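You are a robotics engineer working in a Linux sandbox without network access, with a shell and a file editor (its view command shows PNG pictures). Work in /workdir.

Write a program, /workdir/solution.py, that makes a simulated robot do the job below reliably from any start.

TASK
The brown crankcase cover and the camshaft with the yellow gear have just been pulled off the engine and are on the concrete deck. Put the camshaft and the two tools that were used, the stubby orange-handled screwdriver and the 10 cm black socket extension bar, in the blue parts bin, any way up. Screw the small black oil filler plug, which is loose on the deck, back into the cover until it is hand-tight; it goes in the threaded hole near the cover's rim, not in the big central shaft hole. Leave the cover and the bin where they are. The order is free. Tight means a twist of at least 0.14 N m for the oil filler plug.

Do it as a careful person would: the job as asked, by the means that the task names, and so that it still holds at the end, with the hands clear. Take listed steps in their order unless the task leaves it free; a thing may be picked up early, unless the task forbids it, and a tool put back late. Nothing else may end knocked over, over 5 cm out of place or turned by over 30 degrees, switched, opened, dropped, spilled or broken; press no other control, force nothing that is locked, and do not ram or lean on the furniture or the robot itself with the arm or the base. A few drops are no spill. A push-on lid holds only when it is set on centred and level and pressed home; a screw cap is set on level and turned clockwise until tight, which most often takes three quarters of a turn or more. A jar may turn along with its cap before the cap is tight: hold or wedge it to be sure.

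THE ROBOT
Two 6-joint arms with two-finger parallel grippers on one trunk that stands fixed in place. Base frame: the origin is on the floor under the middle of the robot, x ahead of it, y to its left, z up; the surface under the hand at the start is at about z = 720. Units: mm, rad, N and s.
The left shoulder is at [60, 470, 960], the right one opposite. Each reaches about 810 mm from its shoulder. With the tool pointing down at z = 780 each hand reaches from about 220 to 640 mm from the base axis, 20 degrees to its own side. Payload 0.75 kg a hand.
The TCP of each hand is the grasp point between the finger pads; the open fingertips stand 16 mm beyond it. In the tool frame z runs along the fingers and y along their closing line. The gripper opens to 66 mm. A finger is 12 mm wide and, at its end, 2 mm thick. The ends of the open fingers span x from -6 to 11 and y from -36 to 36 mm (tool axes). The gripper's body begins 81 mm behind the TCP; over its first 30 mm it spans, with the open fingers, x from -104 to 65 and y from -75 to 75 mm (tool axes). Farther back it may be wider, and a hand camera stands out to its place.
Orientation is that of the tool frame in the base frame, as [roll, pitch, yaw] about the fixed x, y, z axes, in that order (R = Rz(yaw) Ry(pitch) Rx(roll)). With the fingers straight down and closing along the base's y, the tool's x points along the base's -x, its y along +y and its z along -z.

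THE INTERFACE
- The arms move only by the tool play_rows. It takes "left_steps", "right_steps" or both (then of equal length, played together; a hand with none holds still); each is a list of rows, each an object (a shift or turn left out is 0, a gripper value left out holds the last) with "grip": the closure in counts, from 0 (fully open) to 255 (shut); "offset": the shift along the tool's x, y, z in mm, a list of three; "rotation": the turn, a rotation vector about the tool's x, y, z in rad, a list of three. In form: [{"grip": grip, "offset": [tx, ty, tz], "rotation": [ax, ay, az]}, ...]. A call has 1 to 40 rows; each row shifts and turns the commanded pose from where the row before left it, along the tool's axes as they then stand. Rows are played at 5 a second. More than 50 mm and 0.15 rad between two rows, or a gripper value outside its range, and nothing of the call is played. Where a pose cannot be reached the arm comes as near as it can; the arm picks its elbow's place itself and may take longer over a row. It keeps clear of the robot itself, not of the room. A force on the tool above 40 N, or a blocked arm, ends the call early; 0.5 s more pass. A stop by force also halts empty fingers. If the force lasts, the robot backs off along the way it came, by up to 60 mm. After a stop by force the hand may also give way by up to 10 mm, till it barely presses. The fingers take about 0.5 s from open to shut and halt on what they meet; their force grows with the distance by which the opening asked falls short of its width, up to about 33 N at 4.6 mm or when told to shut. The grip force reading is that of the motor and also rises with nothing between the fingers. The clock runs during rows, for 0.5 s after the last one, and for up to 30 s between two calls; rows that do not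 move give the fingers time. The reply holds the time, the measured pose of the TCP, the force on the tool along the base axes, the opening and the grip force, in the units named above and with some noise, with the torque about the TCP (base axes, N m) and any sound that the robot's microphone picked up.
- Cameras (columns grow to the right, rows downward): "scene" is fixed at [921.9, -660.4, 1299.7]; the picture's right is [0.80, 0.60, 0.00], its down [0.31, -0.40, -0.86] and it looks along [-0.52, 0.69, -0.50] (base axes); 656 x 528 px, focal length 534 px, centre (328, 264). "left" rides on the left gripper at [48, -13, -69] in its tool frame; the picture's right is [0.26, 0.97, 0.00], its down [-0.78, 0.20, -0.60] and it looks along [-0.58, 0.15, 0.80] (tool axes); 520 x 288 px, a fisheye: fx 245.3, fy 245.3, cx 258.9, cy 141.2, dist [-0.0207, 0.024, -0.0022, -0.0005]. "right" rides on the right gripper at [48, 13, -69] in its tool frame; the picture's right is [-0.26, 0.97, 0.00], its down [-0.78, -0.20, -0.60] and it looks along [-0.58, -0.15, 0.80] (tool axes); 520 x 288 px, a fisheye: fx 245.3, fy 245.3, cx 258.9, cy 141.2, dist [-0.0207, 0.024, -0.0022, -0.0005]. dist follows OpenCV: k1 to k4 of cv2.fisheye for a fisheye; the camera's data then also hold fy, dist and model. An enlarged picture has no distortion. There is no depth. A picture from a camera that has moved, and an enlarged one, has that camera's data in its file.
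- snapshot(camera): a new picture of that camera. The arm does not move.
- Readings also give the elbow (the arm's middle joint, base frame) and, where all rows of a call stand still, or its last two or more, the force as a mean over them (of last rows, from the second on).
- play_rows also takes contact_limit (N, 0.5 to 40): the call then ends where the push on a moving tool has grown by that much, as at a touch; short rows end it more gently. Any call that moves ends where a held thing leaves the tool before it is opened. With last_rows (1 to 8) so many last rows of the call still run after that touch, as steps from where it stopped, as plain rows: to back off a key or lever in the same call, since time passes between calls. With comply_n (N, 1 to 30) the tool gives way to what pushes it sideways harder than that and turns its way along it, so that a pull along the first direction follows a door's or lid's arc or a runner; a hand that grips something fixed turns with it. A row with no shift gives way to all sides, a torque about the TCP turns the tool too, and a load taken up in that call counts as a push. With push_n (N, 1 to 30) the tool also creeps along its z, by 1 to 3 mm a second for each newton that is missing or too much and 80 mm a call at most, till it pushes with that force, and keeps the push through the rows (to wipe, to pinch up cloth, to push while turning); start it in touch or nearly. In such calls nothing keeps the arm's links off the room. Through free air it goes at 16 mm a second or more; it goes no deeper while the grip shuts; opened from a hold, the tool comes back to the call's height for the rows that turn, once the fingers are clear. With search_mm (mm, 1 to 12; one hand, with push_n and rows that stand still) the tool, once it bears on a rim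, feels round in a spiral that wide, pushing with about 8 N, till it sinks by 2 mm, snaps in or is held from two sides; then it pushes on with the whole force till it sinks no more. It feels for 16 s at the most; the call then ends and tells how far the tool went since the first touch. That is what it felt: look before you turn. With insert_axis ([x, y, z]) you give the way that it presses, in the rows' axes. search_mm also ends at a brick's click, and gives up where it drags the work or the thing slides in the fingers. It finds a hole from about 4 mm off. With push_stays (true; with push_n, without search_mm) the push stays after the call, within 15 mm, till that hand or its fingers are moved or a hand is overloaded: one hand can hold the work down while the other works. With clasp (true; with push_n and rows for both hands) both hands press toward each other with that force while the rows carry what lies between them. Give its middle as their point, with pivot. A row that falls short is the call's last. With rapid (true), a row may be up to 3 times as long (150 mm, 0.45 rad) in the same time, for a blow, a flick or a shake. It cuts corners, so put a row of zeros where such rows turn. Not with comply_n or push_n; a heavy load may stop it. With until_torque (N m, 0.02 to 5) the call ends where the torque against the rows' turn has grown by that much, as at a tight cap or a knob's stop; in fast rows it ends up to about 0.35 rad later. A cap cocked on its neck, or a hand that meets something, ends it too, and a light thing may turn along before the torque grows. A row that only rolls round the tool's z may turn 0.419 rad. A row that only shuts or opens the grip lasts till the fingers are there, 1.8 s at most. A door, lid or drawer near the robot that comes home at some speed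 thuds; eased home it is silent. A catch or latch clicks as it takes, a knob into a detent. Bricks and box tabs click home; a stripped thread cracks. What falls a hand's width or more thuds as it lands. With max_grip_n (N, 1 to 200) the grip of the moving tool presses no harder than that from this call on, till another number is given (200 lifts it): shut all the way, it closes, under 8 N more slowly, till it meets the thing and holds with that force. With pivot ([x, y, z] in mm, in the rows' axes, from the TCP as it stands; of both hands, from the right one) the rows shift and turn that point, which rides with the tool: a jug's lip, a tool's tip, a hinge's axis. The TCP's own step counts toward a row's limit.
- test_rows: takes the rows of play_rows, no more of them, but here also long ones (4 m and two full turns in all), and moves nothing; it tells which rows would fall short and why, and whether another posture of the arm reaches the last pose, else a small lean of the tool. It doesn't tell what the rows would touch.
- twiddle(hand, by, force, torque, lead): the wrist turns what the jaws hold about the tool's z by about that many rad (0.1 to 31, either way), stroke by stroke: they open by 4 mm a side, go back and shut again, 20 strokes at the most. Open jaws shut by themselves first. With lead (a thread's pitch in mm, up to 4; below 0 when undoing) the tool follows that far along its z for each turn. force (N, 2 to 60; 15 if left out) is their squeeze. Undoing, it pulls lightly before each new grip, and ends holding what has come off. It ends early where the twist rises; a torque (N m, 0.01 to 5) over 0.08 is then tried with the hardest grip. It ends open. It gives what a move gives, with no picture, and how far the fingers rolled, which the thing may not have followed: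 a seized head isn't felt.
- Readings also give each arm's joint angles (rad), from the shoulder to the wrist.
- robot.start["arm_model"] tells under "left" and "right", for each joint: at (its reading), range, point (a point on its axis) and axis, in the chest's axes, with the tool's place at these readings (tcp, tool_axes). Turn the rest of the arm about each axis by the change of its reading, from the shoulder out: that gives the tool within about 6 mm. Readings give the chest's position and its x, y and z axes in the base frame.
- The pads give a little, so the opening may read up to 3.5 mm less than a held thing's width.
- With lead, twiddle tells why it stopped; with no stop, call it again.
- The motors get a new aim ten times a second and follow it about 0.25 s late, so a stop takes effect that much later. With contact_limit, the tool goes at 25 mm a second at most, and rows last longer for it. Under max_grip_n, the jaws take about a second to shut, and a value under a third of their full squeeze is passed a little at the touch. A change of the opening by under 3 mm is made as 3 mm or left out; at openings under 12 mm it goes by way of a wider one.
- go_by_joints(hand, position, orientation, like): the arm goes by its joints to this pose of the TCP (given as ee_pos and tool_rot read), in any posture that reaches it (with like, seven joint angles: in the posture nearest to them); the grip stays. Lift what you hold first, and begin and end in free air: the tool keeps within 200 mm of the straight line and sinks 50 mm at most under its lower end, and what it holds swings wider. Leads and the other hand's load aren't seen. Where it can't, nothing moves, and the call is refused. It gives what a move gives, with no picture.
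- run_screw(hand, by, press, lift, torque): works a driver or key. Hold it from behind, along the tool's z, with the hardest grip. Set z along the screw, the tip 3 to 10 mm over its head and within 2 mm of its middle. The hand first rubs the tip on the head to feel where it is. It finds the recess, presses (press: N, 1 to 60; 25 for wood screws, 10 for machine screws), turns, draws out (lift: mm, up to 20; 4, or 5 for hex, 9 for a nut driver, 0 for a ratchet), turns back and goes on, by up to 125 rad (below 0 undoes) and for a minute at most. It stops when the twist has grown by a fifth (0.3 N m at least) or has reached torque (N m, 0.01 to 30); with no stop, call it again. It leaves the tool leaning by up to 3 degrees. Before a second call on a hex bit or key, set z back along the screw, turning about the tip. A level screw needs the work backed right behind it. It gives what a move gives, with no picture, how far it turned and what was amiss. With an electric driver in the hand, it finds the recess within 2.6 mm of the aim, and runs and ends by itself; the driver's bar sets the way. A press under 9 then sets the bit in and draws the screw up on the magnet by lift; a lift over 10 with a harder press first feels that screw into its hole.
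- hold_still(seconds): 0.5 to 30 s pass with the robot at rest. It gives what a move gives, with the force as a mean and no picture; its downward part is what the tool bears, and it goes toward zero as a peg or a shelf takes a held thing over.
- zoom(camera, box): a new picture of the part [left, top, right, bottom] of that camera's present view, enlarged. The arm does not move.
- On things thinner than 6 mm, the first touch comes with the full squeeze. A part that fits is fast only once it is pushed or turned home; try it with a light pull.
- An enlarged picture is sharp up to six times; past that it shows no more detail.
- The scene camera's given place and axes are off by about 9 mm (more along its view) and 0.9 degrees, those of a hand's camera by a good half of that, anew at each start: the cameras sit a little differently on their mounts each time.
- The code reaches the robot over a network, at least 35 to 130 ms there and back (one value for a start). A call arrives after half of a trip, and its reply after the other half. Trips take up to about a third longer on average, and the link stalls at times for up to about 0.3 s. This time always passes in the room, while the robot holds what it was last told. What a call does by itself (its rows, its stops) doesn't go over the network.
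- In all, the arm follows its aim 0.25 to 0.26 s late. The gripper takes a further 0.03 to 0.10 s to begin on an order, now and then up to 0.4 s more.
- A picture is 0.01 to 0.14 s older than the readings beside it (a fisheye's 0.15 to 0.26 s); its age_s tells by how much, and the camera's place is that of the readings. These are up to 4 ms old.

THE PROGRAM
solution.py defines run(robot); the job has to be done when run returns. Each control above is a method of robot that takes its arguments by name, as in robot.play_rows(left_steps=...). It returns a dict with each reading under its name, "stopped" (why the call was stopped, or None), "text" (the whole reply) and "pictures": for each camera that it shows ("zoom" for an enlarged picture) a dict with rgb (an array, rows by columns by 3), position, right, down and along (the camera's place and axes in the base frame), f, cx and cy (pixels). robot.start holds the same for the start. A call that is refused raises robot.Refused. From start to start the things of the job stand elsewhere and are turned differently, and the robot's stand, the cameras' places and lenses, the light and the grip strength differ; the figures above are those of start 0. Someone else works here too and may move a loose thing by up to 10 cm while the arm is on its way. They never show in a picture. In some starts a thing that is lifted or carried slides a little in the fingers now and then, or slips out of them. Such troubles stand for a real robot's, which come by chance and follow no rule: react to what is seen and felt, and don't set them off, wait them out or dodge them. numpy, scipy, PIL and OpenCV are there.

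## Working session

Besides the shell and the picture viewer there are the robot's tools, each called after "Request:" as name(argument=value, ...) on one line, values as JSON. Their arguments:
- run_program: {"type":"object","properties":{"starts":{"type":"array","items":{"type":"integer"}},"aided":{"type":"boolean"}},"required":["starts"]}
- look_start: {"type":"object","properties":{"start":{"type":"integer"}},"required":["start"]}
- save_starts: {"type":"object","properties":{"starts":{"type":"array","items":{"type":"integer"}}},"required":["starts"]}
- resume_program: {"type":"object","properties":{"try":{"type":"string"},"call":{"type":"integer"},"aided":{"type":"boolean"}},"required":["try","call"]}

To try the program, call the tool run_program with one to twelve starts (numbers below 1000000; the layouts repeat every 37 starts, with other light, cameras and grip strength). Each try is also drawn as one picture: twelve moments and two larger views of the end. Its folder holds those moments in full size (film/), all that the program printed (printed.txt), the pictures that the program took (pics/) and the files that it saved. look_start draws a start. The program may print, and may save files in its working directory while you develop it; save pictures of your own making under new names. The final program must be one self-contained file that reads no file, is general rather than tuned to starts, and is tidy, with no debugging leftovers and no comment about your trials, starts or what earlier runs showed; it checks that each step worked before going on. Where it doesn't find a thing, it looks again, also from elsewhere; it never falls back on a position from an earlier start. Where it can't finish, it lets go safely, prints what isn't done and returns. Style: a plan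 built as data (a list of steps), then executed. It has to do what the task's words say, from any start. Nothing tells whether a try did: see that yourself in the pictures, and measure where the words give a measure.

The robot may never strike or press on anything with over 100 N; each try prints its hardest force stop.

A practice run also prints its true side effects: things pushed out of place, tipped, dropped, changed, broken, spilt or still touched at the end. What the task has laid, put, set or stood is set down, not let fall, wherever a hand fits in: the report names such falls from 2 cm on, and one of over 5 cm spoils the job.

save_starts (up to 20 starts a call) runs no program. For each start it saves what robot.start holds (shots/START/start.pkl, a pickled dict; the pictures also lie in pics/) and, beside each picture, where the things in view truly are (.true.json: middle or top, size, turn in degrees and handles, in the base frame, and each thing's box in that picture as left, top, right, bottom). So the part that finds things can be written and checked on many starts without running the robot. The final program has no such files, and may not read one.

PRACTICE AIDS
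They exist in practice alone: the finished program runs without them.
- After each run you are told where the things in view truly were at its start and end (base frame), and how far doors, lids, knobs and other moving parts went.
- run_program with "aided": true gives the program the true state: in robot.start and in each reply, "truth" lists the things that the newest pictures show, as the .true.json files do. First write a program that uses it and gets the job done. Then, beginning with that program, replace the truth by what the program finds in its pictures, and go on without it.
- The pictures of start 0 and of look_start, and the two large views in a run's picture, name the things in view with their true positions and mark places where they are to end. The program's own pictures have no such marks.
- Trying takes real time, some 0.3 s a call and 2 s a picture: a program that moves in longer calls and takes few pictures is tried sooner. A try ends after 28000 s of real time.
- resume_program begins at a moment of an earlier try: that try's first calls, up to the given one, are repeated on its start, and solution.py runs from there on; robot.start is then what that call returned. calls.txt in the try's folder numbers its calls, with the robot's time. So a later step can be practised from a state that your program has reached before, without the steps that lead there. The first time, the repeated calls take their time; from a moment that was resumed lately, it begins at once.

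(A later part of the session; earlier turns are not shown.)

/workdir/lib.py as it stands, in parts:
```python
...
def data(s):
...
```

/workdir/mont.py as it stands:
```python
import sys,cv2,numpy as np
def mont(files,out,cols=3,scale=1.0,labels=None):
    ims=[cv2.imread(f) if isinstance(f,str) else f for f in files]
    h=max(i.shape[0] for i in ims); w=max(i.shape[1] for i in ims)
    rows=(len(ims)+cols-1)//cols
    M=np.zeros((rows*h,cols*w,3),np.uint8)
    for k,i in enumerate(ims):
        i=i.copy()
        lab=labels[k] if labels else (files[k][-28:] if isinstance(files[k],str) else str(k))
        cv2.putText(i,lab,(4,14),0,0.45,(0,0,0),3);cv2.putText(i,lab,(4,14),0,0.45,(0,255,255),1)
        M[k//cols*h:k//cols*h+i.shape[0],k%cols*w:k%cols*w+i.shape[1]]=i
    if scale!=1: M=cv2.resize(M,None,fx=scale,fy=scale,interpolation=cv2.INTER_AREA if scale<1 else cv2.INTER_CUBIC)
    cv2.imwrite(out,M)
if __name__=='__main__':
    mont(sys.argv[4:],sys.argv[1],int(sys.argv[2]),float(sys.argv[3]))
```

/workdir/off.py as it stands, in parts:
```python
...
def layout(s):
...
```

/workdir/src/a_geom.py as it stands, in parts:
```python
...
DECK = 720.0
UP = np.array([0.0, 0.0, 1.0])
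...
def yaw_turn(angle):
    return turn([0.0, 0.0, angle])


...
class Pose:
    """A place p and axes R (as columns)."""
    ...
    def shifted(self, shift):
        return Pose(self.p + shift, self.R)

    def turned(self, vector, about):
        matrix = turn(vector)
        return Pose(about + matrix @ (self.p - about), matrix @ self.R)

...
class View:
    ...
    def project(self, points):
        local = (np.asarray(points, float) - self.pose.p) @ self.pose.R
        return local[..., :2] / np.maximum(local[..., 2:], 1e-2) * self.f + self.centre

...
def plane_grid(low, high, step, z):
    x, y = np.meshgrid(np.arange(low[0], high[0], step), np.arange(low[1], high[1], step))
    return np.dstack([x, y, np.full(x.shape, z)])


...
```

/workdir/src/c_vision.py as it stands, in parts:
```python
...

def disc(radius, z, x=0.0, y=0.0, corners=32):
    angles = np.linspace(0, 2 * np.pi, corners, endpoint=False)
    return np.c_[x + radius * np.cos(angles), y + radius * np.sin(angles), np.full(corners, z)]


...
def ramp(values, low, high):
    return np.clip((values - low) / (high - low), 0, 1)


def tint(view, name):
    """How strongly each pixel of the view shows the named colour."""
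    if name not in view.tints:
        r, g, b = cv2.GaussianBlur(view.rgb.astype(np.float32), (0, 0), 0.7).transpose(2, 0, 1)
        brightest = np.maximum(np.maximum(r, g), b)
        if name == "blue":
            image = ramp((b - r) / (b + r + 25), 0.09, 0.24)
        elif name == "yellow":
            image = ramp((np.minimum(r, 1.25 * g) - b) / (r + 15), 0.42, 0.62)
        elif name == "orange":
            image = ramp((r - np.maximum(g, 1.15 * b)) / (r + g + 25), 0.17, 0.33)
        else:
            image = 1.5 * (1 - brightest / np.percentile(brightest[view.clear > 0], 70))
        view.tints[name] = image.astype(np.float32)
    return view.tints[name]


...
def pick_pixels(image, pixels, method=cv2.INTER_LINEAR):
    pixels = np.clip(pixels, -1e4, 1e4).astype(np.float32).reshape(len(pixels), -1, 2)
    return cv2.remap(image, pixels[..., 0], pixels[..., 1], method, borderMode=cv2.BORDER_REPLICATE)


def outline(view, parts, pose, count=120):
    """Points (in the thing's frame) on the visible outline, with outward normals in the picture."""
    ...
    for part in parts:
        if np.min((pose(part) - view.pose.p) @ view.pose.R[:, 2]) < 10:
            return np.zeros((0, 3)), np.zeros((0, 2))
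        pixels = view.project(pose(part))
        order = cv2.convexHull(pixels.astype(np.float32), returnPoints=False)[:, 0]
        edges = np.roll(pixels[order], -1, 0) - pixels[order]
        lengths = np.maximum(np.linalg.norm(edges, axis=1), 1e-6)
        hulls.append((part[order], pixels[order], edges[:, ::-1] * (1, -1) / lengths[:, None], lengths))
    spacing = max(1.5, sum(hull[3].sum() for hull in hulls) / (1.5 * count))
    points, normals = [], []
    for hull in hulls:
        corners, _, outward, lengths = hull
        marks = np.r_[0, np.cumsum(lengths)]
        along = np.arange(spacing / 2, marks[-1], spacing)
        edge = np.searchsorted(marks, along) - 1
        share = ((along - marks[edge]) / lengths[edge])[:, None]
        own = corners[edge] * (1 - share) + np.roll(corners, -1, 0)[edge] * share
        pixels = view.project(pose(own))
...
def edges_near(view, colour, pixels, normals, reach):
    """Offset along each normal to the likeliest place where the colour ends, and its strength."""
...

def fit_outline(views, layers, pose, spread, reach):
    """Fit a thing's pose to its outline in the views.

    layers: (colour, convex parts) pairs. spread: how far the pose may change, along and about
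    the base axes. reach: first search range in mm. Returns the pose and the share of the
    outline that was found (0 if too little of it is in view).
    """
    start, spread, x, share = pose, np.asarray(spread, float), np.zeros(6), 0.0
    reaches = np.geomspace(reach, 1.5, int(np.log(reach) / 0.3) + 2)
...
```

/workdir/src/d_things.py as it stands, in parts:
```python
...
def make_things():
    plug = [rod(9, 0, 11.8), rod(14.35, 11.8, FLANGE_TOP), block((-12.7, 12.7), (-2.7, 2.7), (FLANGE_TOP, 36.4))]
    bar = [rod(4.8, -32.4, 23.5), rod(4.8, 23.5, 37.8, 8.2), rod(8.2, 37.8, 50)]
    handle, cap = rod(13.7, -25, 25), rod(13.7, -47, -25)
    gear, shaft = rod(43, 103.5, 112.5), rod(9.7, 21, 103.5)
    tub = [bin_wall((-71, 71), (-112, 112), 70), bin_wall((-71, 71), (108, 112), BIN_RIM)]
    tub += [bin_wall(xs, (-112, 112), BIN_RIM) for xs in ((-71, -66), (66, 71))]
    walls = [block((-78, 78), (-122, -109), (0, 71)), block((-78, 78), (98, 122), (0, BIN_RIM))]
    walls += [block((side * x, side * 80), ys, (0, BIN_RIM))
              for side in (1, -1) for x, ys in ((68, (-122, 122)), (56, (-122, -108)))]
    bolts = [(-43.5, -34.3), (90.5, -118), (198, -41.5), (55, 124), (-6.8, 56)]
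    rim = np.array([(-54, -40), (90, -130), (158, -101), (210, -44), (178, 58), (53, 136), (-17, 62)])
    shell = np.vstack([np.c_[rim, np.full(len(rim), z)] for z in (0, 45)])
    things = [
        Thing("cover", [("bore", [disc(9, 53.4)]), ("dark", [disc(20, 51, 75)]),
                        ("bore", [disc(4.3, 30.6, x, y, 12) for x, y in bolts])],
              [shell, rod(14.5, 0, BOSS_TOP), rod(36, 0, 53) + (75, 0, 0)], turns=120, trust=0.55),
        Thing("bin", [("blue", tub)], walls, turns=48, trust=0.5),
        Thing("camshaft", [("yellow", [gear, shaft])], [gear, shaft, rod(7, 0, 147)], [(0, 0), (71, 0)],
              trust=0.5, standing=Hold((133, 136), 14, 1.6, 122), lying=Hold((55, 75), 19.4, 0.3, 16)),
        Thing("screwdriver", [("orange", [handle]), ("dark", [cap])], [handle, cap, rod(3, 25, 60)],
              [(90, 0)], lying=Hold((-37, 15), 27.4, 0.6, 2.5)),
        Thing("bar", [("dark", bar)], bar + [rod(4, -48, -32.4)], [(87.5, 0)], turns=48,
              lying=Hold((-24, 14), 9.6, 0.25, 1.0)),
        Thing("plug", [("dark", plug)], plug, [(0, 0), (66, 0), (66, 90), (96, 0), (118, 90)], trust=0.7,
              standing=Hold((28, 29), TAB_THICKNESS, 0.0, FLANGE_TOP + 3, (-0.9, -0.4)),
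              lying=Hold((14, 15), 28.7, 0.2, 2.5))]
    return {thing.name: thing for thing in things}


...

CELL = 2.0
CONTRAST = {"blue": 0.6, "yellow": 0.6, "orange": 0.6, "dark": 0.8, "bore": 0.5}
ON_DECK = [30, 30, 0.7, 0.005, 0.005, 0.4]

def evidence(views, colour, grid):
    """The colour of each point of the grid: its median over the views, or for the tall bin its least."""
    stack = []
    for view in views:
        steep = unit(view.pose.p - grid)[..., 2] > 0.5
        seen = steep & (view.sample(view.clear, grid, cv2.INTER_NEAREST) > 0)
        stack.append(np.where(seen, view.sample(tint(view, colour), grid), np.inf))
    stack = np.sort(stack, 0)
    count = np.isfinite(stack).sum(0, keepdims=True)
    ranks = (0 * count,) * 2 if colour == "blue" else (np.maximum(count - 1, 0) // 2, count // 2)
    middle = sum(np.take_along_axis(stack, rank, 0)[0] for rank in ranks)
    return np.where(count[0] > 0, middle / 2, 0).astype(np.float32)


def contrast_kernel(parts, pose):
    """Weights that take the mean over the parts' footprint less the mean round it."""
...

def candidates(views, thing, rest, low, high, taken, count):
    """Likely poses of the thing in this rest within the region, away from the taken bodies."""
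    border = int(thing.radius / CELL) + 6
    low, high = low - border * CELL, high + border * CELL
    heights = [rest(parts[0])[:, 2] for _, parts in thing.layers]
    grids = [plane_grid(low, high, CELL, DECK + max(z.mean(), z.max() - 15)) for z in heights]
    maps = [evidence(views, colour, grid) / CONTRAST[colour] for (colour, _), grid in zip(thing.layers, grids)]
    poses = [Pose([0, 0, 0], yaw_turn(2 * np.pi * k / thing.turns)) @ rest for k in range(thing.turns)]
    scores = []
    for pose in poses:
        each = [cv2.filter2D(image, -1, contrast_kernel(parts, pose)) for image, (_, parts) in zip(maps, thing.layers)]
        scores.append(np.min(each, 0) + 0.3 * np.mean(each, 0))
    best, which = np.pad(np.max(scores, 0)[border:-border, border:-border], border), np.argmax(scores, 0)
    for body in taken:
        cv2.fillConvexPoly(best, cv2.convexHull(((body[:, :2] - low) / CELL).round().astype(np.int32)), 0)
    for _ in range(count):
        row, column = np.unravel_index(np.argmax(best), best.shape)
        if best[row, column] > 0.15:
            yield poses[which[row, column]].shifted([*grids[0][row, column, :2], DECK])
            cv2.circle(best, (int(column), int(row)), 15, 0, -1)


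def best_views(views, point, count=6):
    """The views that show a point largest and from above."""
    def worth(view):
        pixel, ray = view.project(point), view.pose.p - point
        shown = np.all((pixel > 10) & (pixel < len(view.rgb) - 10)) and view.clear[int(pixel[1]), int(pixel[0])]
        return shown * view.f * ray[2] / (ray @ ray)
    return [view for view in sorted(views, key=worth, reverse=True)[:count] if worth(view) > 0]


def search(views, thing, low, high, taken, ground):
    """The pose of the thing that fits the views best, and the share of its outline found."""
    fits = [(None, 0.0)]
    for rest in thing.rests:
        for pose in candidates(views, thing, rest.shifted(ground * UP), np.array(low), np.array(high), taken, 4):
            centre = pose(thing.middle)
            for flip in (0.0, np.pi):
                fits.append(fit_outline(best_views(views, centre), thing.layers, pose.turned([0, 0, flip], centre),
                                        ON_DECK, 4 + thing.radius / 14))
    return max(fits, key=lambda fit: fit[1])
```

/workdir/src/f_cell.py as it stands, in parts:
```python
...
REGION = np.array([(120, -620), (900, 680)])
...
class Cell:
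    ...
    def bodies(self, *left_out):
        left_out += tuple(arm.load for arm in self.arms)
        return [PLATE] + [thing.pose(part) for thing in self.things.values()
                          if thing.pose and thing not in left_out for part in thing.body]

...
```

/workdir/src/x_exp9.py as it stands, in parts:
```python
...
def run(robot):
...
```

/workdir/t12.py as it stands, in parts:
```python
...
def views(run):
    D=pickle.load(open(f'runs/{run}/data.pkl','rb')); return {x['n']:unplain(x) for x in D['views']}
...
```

View /workdir/v/a.png

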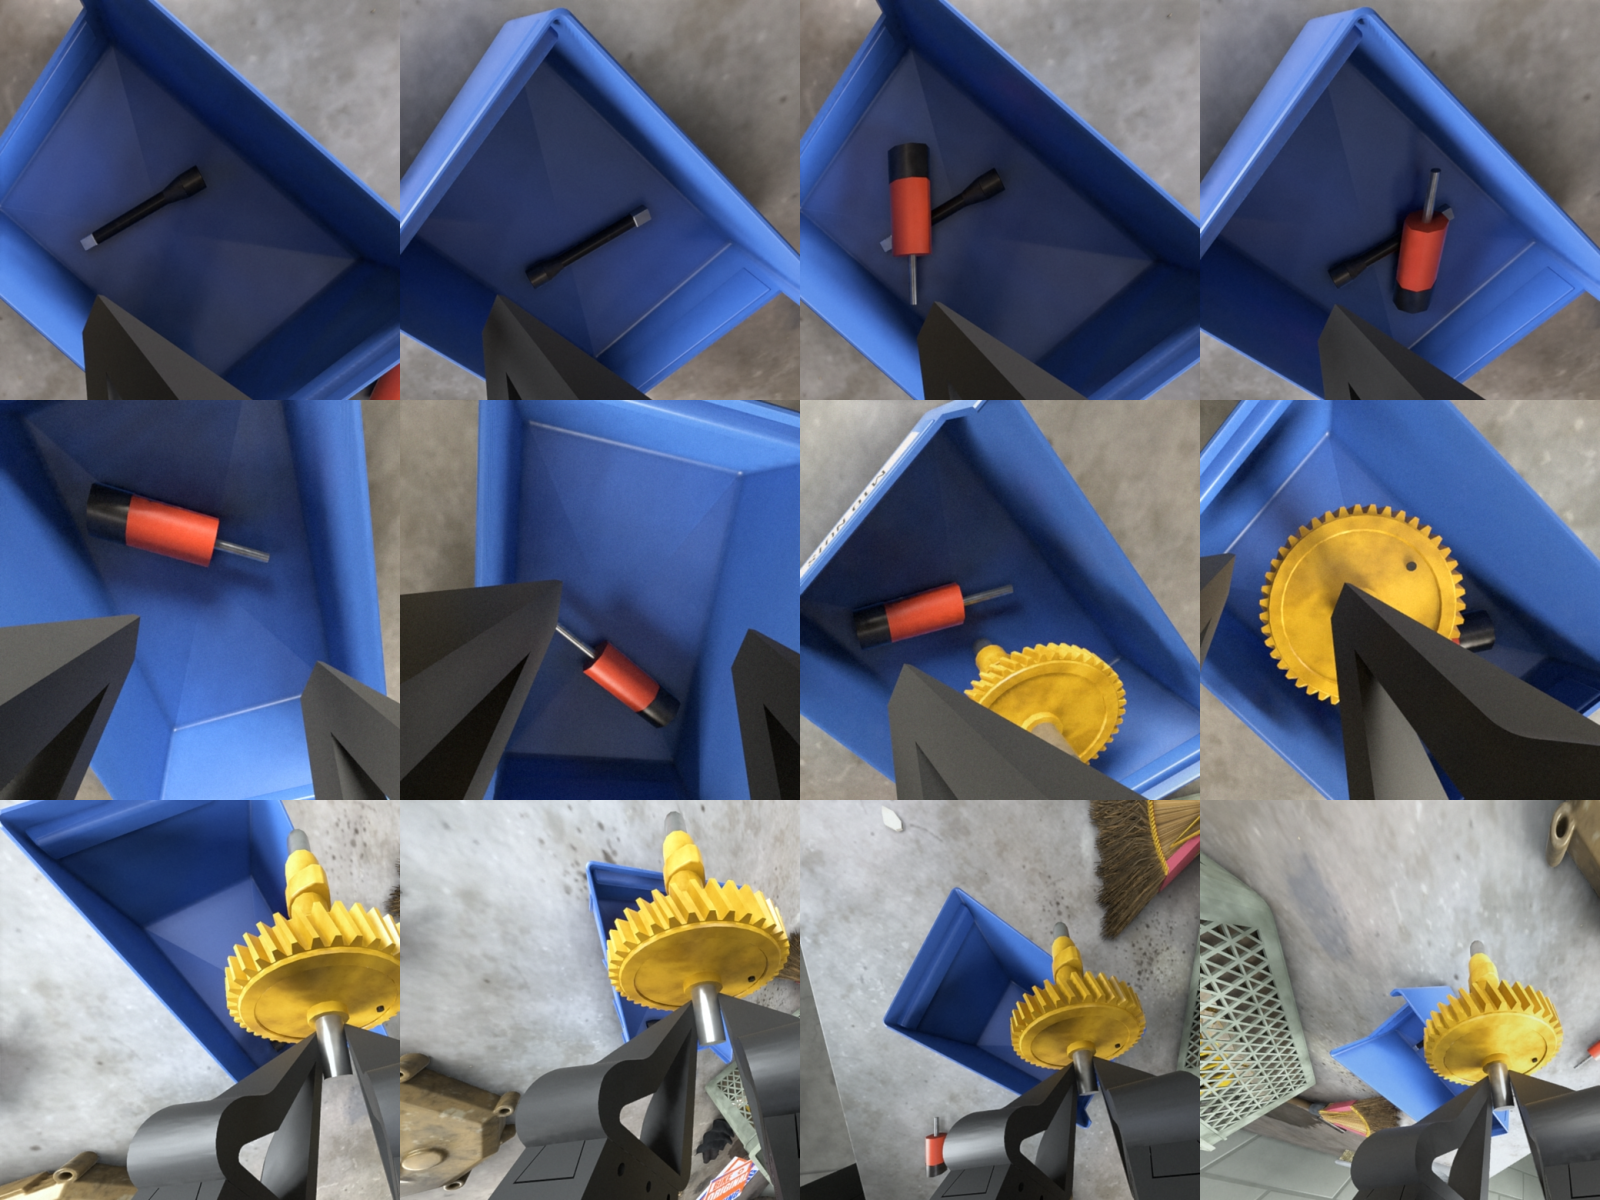

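```bash
cd /workdir
cp -r src src_v1 && python3 - <<'E'
s=open('src/c_vision.py').read()
s=s.replace("""            image = ramp((r - np.maximum(g, 1.15 * b)) / (r + g + 25), 0.17, 0.33)
        else:
            image = 1.5 * (1 - brightest / np.percentile(brightest[view.clear > 0], 70))
""","""            image = np.sqrt(ramp((r - np.maximum(g, b)) / (r + g + 25), 0.06, 0.36))
        else:
            image = 0.75 * np.log((np.percentile(brightest, 75) + 12) / (brightest + 12))
""")
s=s.replace("""    spacing = max(1.5, sum(hull[3].sum() for hull in hulls) / (1.5 * count))
""","""    around = cv2.arcLength(cv2.convexHull(np.vstack([hull[1] for hull in hulls]).astype(np.float32)), True)
    spacing = np.clip(min(around, sum(hull[3].sum() for hull in hulls)) / count, 1.5, 12)
""")
old=s[s.index("def fit_outline("):]
new='''def traces(views, layers, pose):
    """For each view and colour: the outline's points, their pixels and normals, and the pixels per mm."""
    for view, (colour, parts) in itertools.product(views, layers):
        points, normals = outline(view, parts, pose)
        pixels = view.project(pose(points))
        if colour == "bore":
            near_rim = (normals * (view.project(pose(points) - UP) - pixels)).sum(1) > 0
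            points, pixels, normals = points[near_rim], pixels[near_rim], normals[near_rim]
        if len(points) >= 4:
            yield view, colour, points, pixels, normals, view.f / np.mean((pose(points) - view.pose.p) @ view.pose.R[:, 2])


def outline_share(views, layers, pose):
    """The share of the outline at which the colour ends, all sides counting alike; 0 if too little is in view."""
    found, weights = [], []
    for view, colour, _, pixels, normals, scale in traces(views, layers, pose):
        steps = max(1.5, 1.2 * scale) + np.r_[0, np.linspace(0, GLINT.get(colour, 0) * scale, 6)]
        steps[1:] *= -1
        shades = pick_pixels(tint(view, colour), pixels[:, None] + steps[:, None] * normals[:, None])
        found += list(shades[:, 1:].max(1) - shades[:, 0] > 0.22)
        weights += list(1 / (4 + (np.maximum(normals @ normals.T, 0) ** 4).sum(1)))
    return np.average(found, weights=weights) if len(found) >= 20 else 0.0


def fit_outline(views, layers, pose, spread, reach):
    """Fit a thing's pose to its outline in the views; gives the pose and the share of the outline found.

    layers: (colour, convex parts) pairs. spread: how far the pose may change, along and about
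    the base axes. reach: first search range in mm.
    """
    start, spread, x = pose, np.asarray(spread, float), np.zeros(6)
    reaches = np.geomspace(reach, 1.5, int(np.log(reach) / 0.3) + 2)

    def moved(values):
        return start.turned(values[3:] * spread[3:], start.p).shifted(values[:3] * spread[:3])

    for reach in np.r_[reaches[0], reaches, reaches[-1]]:
        normal, pull = np.eye(6), -x
        trials = [moved(x + 1e-3 * step) for step in np.eye(6)]
        for view, colour, points, pixels, normals, scale in traces(views, layers, moved(x)):
            offset, strength = edges_near(view, colour, pixels, normals, max(3.5, reach * scale))
            noise = max(0.6, 0.3 * reach * scale)
            J = np.array([((view.project(trial(points)) - pixels) * normals).sum(1) for trial in trials]) / (1e-3 * noise)
            weights = min(1, 12 / len(points)) * ramp(strength, 0.1, 0.45) / (1 + (offset / noise) ** 2)
            normal, pull = normal + (J * weights) @ J.T, pull + J @ (weights * offset / noise)
        x = x + np.linalg.solve(normal, pull)
    return moved(x), outline_share(views, layers, moved(x))
'''
s=s.replace(old,new).replace("def disc(",'''# How far inside its outline, in mm, a highlight may hide a colour.
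GLINT = {"gloss": 3.5, "orange": 5.0, "yellow": 3.0, "blue": 4.0}


def disc(''',1)
open('src/c_vision.py','w').write(s)

s=open('src/d_things.py').read()
s=s.replace('("dark", [cap])','("gloss", [cap])').replace('[("dark", bar)]','[("gloss", bar)]')
s=s.replace('[(0, 0), (66, 0), (66, 90), (96, 0), (118, 90)], trust=0.7,','\n              [(0, 0), (0, 45), (0, 90), (0, 135), (66, 0), (66, 90), (96, 0), (118, 90)], trust=0.7,').replace('plug, \n','plug,\n')
s=s.replace('"dark": 0.8, "bore": 0.5}','"dark": 0.8, "gloss": 0.8, "bore": 0.5}')
s=s.replace("""    return np.where(count[0] > 0, middle / 2, 0).astype(np.float32)
""","""    image = np.where(count[0] > 0, middle / 2, 0).astype(np.float32)
    if colour in ("dark", "gloss", "bore"):
        return cv2.morphologyEx(image, cv2.MORPH_TOPHAT, cv2.getStructuringElement(cv2.MORPH_ELLIPSE, (25, 25)))
    return image
""")
old=s[s.index("def candidates("):s.index("def best_views(")]
new='''def candidates(views, thing, rest, low, high, taken):
    """Likely poses of the thing in this rest within the region, away from the taken bodies."""
    border = int(thing.radius / CELL) + 6
    low, high = low - border * CELL, high + border * CELL
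    heights = [rest(parts[0])[:, 2] for _, parts in thing.layers]
    grids = [plane_grid(low, high, CELL, DECK + max(z.mean(), z.max() - 15)) for z in heights]
    maps = [evidence(views, colour, grid) / CONTRAST[colour] for (colour, _), grid in zip(thing.layers, grids)]
    turns = 1 if thing.standing and rest.R[2, 2] > 0.9 else thing.turns
    poses = [Pose([0, 0, 0], yaw_turn(2 * np.pi * k / turns)) @ rest for k in range(turns)]
    scores = []
    for pose in poses:
        each = [cv2.filter2D(image, -1, contrast_kernel(parts, pose)) for image, (_, parts) in zip(maps, thing.layers)]
        scores.append(np.min(each, 0) + 0.3 * np.mean(each, 0))
    best, which = np.pad(np.max(scores, 0)[border:-border, border:-border], border), np.argmax(scores, 0)
    best *= np.hypot(grids[0][..., 0] - SHOULDER[0], np.abs(grids[0][..., 1]) - SHOULDER[1]) < WORK_RADIUS + thing.radius
    for body in taken:
        cv2.fillConvexPoly(best, cv2.convexHull(((body[:, :2] - low) / CELL).round().astype(np.int32)), 0)
    for _ in range(5):
        row, column = np.unravel_index(np.argmax(best), best.shape)
        if best[row, column] > 0.12:
            pose = poses[which[row, column]].shifted([*grids[0][row, column, :2], DECK])
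            yield pose
            if turns > 1:
                yield pose.turned(np.pi * UP, pose(thing.middle))
            cv2.circle(best, (int(column), int(row)), 15, 0, -1)


'''
s=s.replace(old,new)
old=s[s.index("def search("):]
new='''def search(views, thing, low, high, taken, ground):
    """The pose of the thing that fits the views best, and the share of its outline found."""
    best = None, 0.0
    for rest in thing.rests:
        if best[1] > 0.85 and rest.R[2, 2] < 0.9:
            break
        for pose in candidates(views, thing, rest.shifted(ground * UP), np.array(low), np.array(high), taken):
            fit = fit_outline(best_views(views, pose(thing.middle)), thing.layers, pose, ON_DECK, 4 + thing.radius / 14)
            best = max(best, fit, key=lambda fit: fit[1])
    return best
'''
s=s.replace(old,new).replace("CELL = 2.0\n","CELL = 2.0\nSHOULDER, WORK_RADIUS = (60.0, 470.0), 720.0\n")
open('src/d_things.py','w').write(s)
E
for r in runs/0{06,11,12,13,17,22}_*; do echo $r $(ls $r | tr '\n' ' '); done | cut -c1-170
```

```text
runs/006_start12 calls.txt data.pkl film film.png pics printed.txt solution.py
runs/006_start2 calls.txt data.pkl film film.png pics printed.txt solution.py
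runs/011_start1 calls.txt cp_survey.pkl data.pkl film film.png pics printed.txt solution.py
runs/011_start14 calls.txt cp_bar.pkl cp_camshaft.pkl cp_screwdriver.pkl cp_survey.pkl data.pkl film film.png pics printed.txt solution.py
runs/012_start1 calls.txt cp_in.pkl cp_survey.pkl data.pkl film film.png pics printed.txt solution.py
runs/012_start14 calls.txt cp_survey.pkl data.pkl film film.png pics printed.txt solution.py
runs/012_start6 calls.txt cp_survey.pkl data.pkl film film.png pics printed.txt solution.py
runs/013_start1 calls.txt cp_in.pkl cp_survey.pkl data.pkl film film.png pics printed.txt solution.py
runs/013_start14 calls.txt cp_in.pkl cp_survey.pkl data.pkl film film.png pics printed.txt solution.py
runs/013_start6 calls.txt cp_in.pkl cp_survey.pkl data.pkl film film.png pics printed.txt solution.py
runs/017_start0 calls.txt cp_0.pkl cp_1.pkl cp_2.pkl cp_3.pkl cp_4.pkl cp_5.pkl cp_6.pkl data.pkl film film.png log.txt pics printed.txt solution.py
runs/017_start1 calls.txt cp_0.pkl cp_1.pkl cp_2.pkl cp_3.pkl cp_4.pkl cp_5.pkl cp_6.pkl data.pkl film film.png log.txt pics printed.txt solution.py
runs/017_start17 calls.txt cp_0.pkl cp_1.pkl cp_2.pkl cp_3.pkl cp_4.pkl cp_5.pkl cp_6.pkl data.pkl film film.png log.txt pics printed.txt solution.py
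runs/017_start29 calls.txt cp_0.pkl cp_1.pkl cp_2.pkl cp_3.pkl cp_4.pkl cp_5.pkl cp_6.pkl data.pkl film film.png log.txt pics printed.txt solution.py
runs/022_start14 calls.txt cp_0.pkl data.pkl film film.png log.txt pics printed.txt solution.py
runs/022_start6 calls.txt cp_0.pkl data.pkl film film.png log.txt pics printed.txt solution.py
```

```bash
cd /workdir && export OMP_NUM_THREADS=1 OPENBLAS_NUM_THREADS=1 && cat > ev.py <<'E'
exec(open('t12.py').read())
import json
exec(open('off.py').read().split("lean=lambda")[0].split("\n",1)[1])
def surv(run):
    if run.startswith('006'): return data(run)['survey']
    V=views(run); return [V[k] for k in V if k<46]
def one(run):
    s=int(run.split('start')[1])%37; A,TT=layout(s); SV=surv(run); T=make_things(); o=run.ljust(13); t0=time.time()
    for n,t in T.items():
        taken=[T[h].pose(T[h].corners) for h in('cover','bin') if h!=n and T[h].pose]
        p,sh=search(SV,t,*REGION,taken,0); t.pose=p
        e=np.linalg.norm((p(t.middle)-TT[n].centre)[:2]) if p else -1
        f=search(SV,t,*REGION,taken+[disc(t.radius+25,0,*p(t.middle)[:2])],0) if p and n not in('cover','bin') else (None,0)
        o+=f' | {n[:3]} {sh:.2f} e{e:3.0f}'+(f' f{f[1]:.2f}' if f[0] else '      ')+(f'@{f[0].p[0]:.0f},{f[0].p[1]:.0f}' if f[1]>0.55 else '')
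    return o+' %.0fs'%(time.time()-t0)
if __name__=='__main__':
    from multiprocessing import Pool
    for o in Pool().imap(one,sys.argv[1:]): print(o,flush=True)
E
python3 -c "
exec(open('lib.py').read()); print(data('006_start2').keys())"; python3 ev.py 006_start2 006_start12 017_start0 017_start1 017_start17 017_start29 022_start14 022_start6
```

```text
dict_keys(['survey', 'truth', 'errors', 'start', 'hole', 'plug', 'camshaft', 'extension bar', 'stubby screwdriver', 'parts bin', 'log', 'arms'])
006_start2    | cov 0.85 e  1       | bin 0.83 e  3       | cam 0.95 e  3 f0.13 | scr 0.84 e  4 f0.27 | bar 0.93 e  7 f0.77@780,-476 | plu 0.99 e  3 f0.41 44s
006_start12   | cov 0.89 e  1       | bin 0.96 e  4       | cam 0.98 e  3 f0.19 | scr 0.88 e  2 f0.23 | bar 0.89 e  1 f0.60@821,-574 | plu 0.99 e  5 f0.44 44s
017_start0    | cov 0.97 e  1       | bin 0.98 e  4       | cam 0.98 e  1 f0.14 | scr 0.93 e  3 f0.54 | bar 0.97 e  3 f0.73@760,-532 | plu 1.00 e 22 f0.56@462,379 42s
017_start1    | cov 0.80 e  2       | bin 0.92 e  3       | cam 0.92 e  2 f0.26 | scr 0.91 e  2 f0.31 | bar 0.93 e  3 f0.68@817,-577 | plu 0.99 e 96 f0.53 42s
017_start17   | cov 0.80 e  8       | bin 0.98 e  9       | cam 0.93 e  5       | scr 0.90 e  5 f0.46 | bar 0.93 e  5 f0.47 | plu 0.94 e  7 f0.62@436,125 40s
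017_start29   | cov 0.88 e  2       | bin 0.97 e  5       | cam 0.95 e  4 f0.18 | scr 0.89 e  4 f0.26 | bar 0.91 e  5 f0.66@777,-483 | plu 0.99 e  3 f0.56@308,485 38s
022_start14   | cov 0.93 e  4       | bin 0.97 e  5       | cam 0.98 e  6       | scr 0.85 e  5 f0.31 | bar 0.97 e  6 f0.39 | plu 1.00 e  5 f0.62@341,405 34s
022_start6    | cov 0.83 e  2       | bin 0.97 e  1       | cam 0.96 e  0 f0.08 | scr 0.81 e  1 f0.27 | bar 0.93 e  5 f0.46 | plu 1.00 e  1 f0.53 33s
```

```bash
cd /workdir && ls && wc -l src/*.py && cat b.sh
```

```text
an1.py
an2.py
an3.py
an4.py
an5.py
an6.py
an7.py
an8.py
an9.py
b.sh
dev.py
ev.py
lib.py
mont.py
off.py
pics
runs
sfm.py
shots
solution.py
src
src_v1
start0
t1.py
t10.py
t11.py
t12.py
t13.py
t2.py
t3.py
t4.py
t5.py
t6.py
t7.py
t8.py
t9.py
v
  276 src/a_geom.py
  219 src/b_arm.py
  162 src/c_vision.py
  164 src/d_things.py
  183 src/e_space.py
  197 src/f_cell.py
  349 src/g_steps.py
   67 src/h_run.py
   29 src/x_cell.py
   60 src/x_dbg.py
   29 src/x_exp1.py
   41 src/x_exp2.py
    8 src/x_exp3.py
   12 src/x_exp4.py
   12 src/x_exp5.py
    7 src/x_exp6.py
    8 src/x_exp7.py
   25 src/x_exp8.py
   31 src/x_exp9.py
    0 src/x_none.py
   13 src/x_res.py
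 1892 total
#!/bin/bash
cd /workdir; cat src/[a-h]_*.py src/x_dbg.py src/$1.py > solution.py; python3 -c "import ast;ast.parse(open('solution.py').read())"
```

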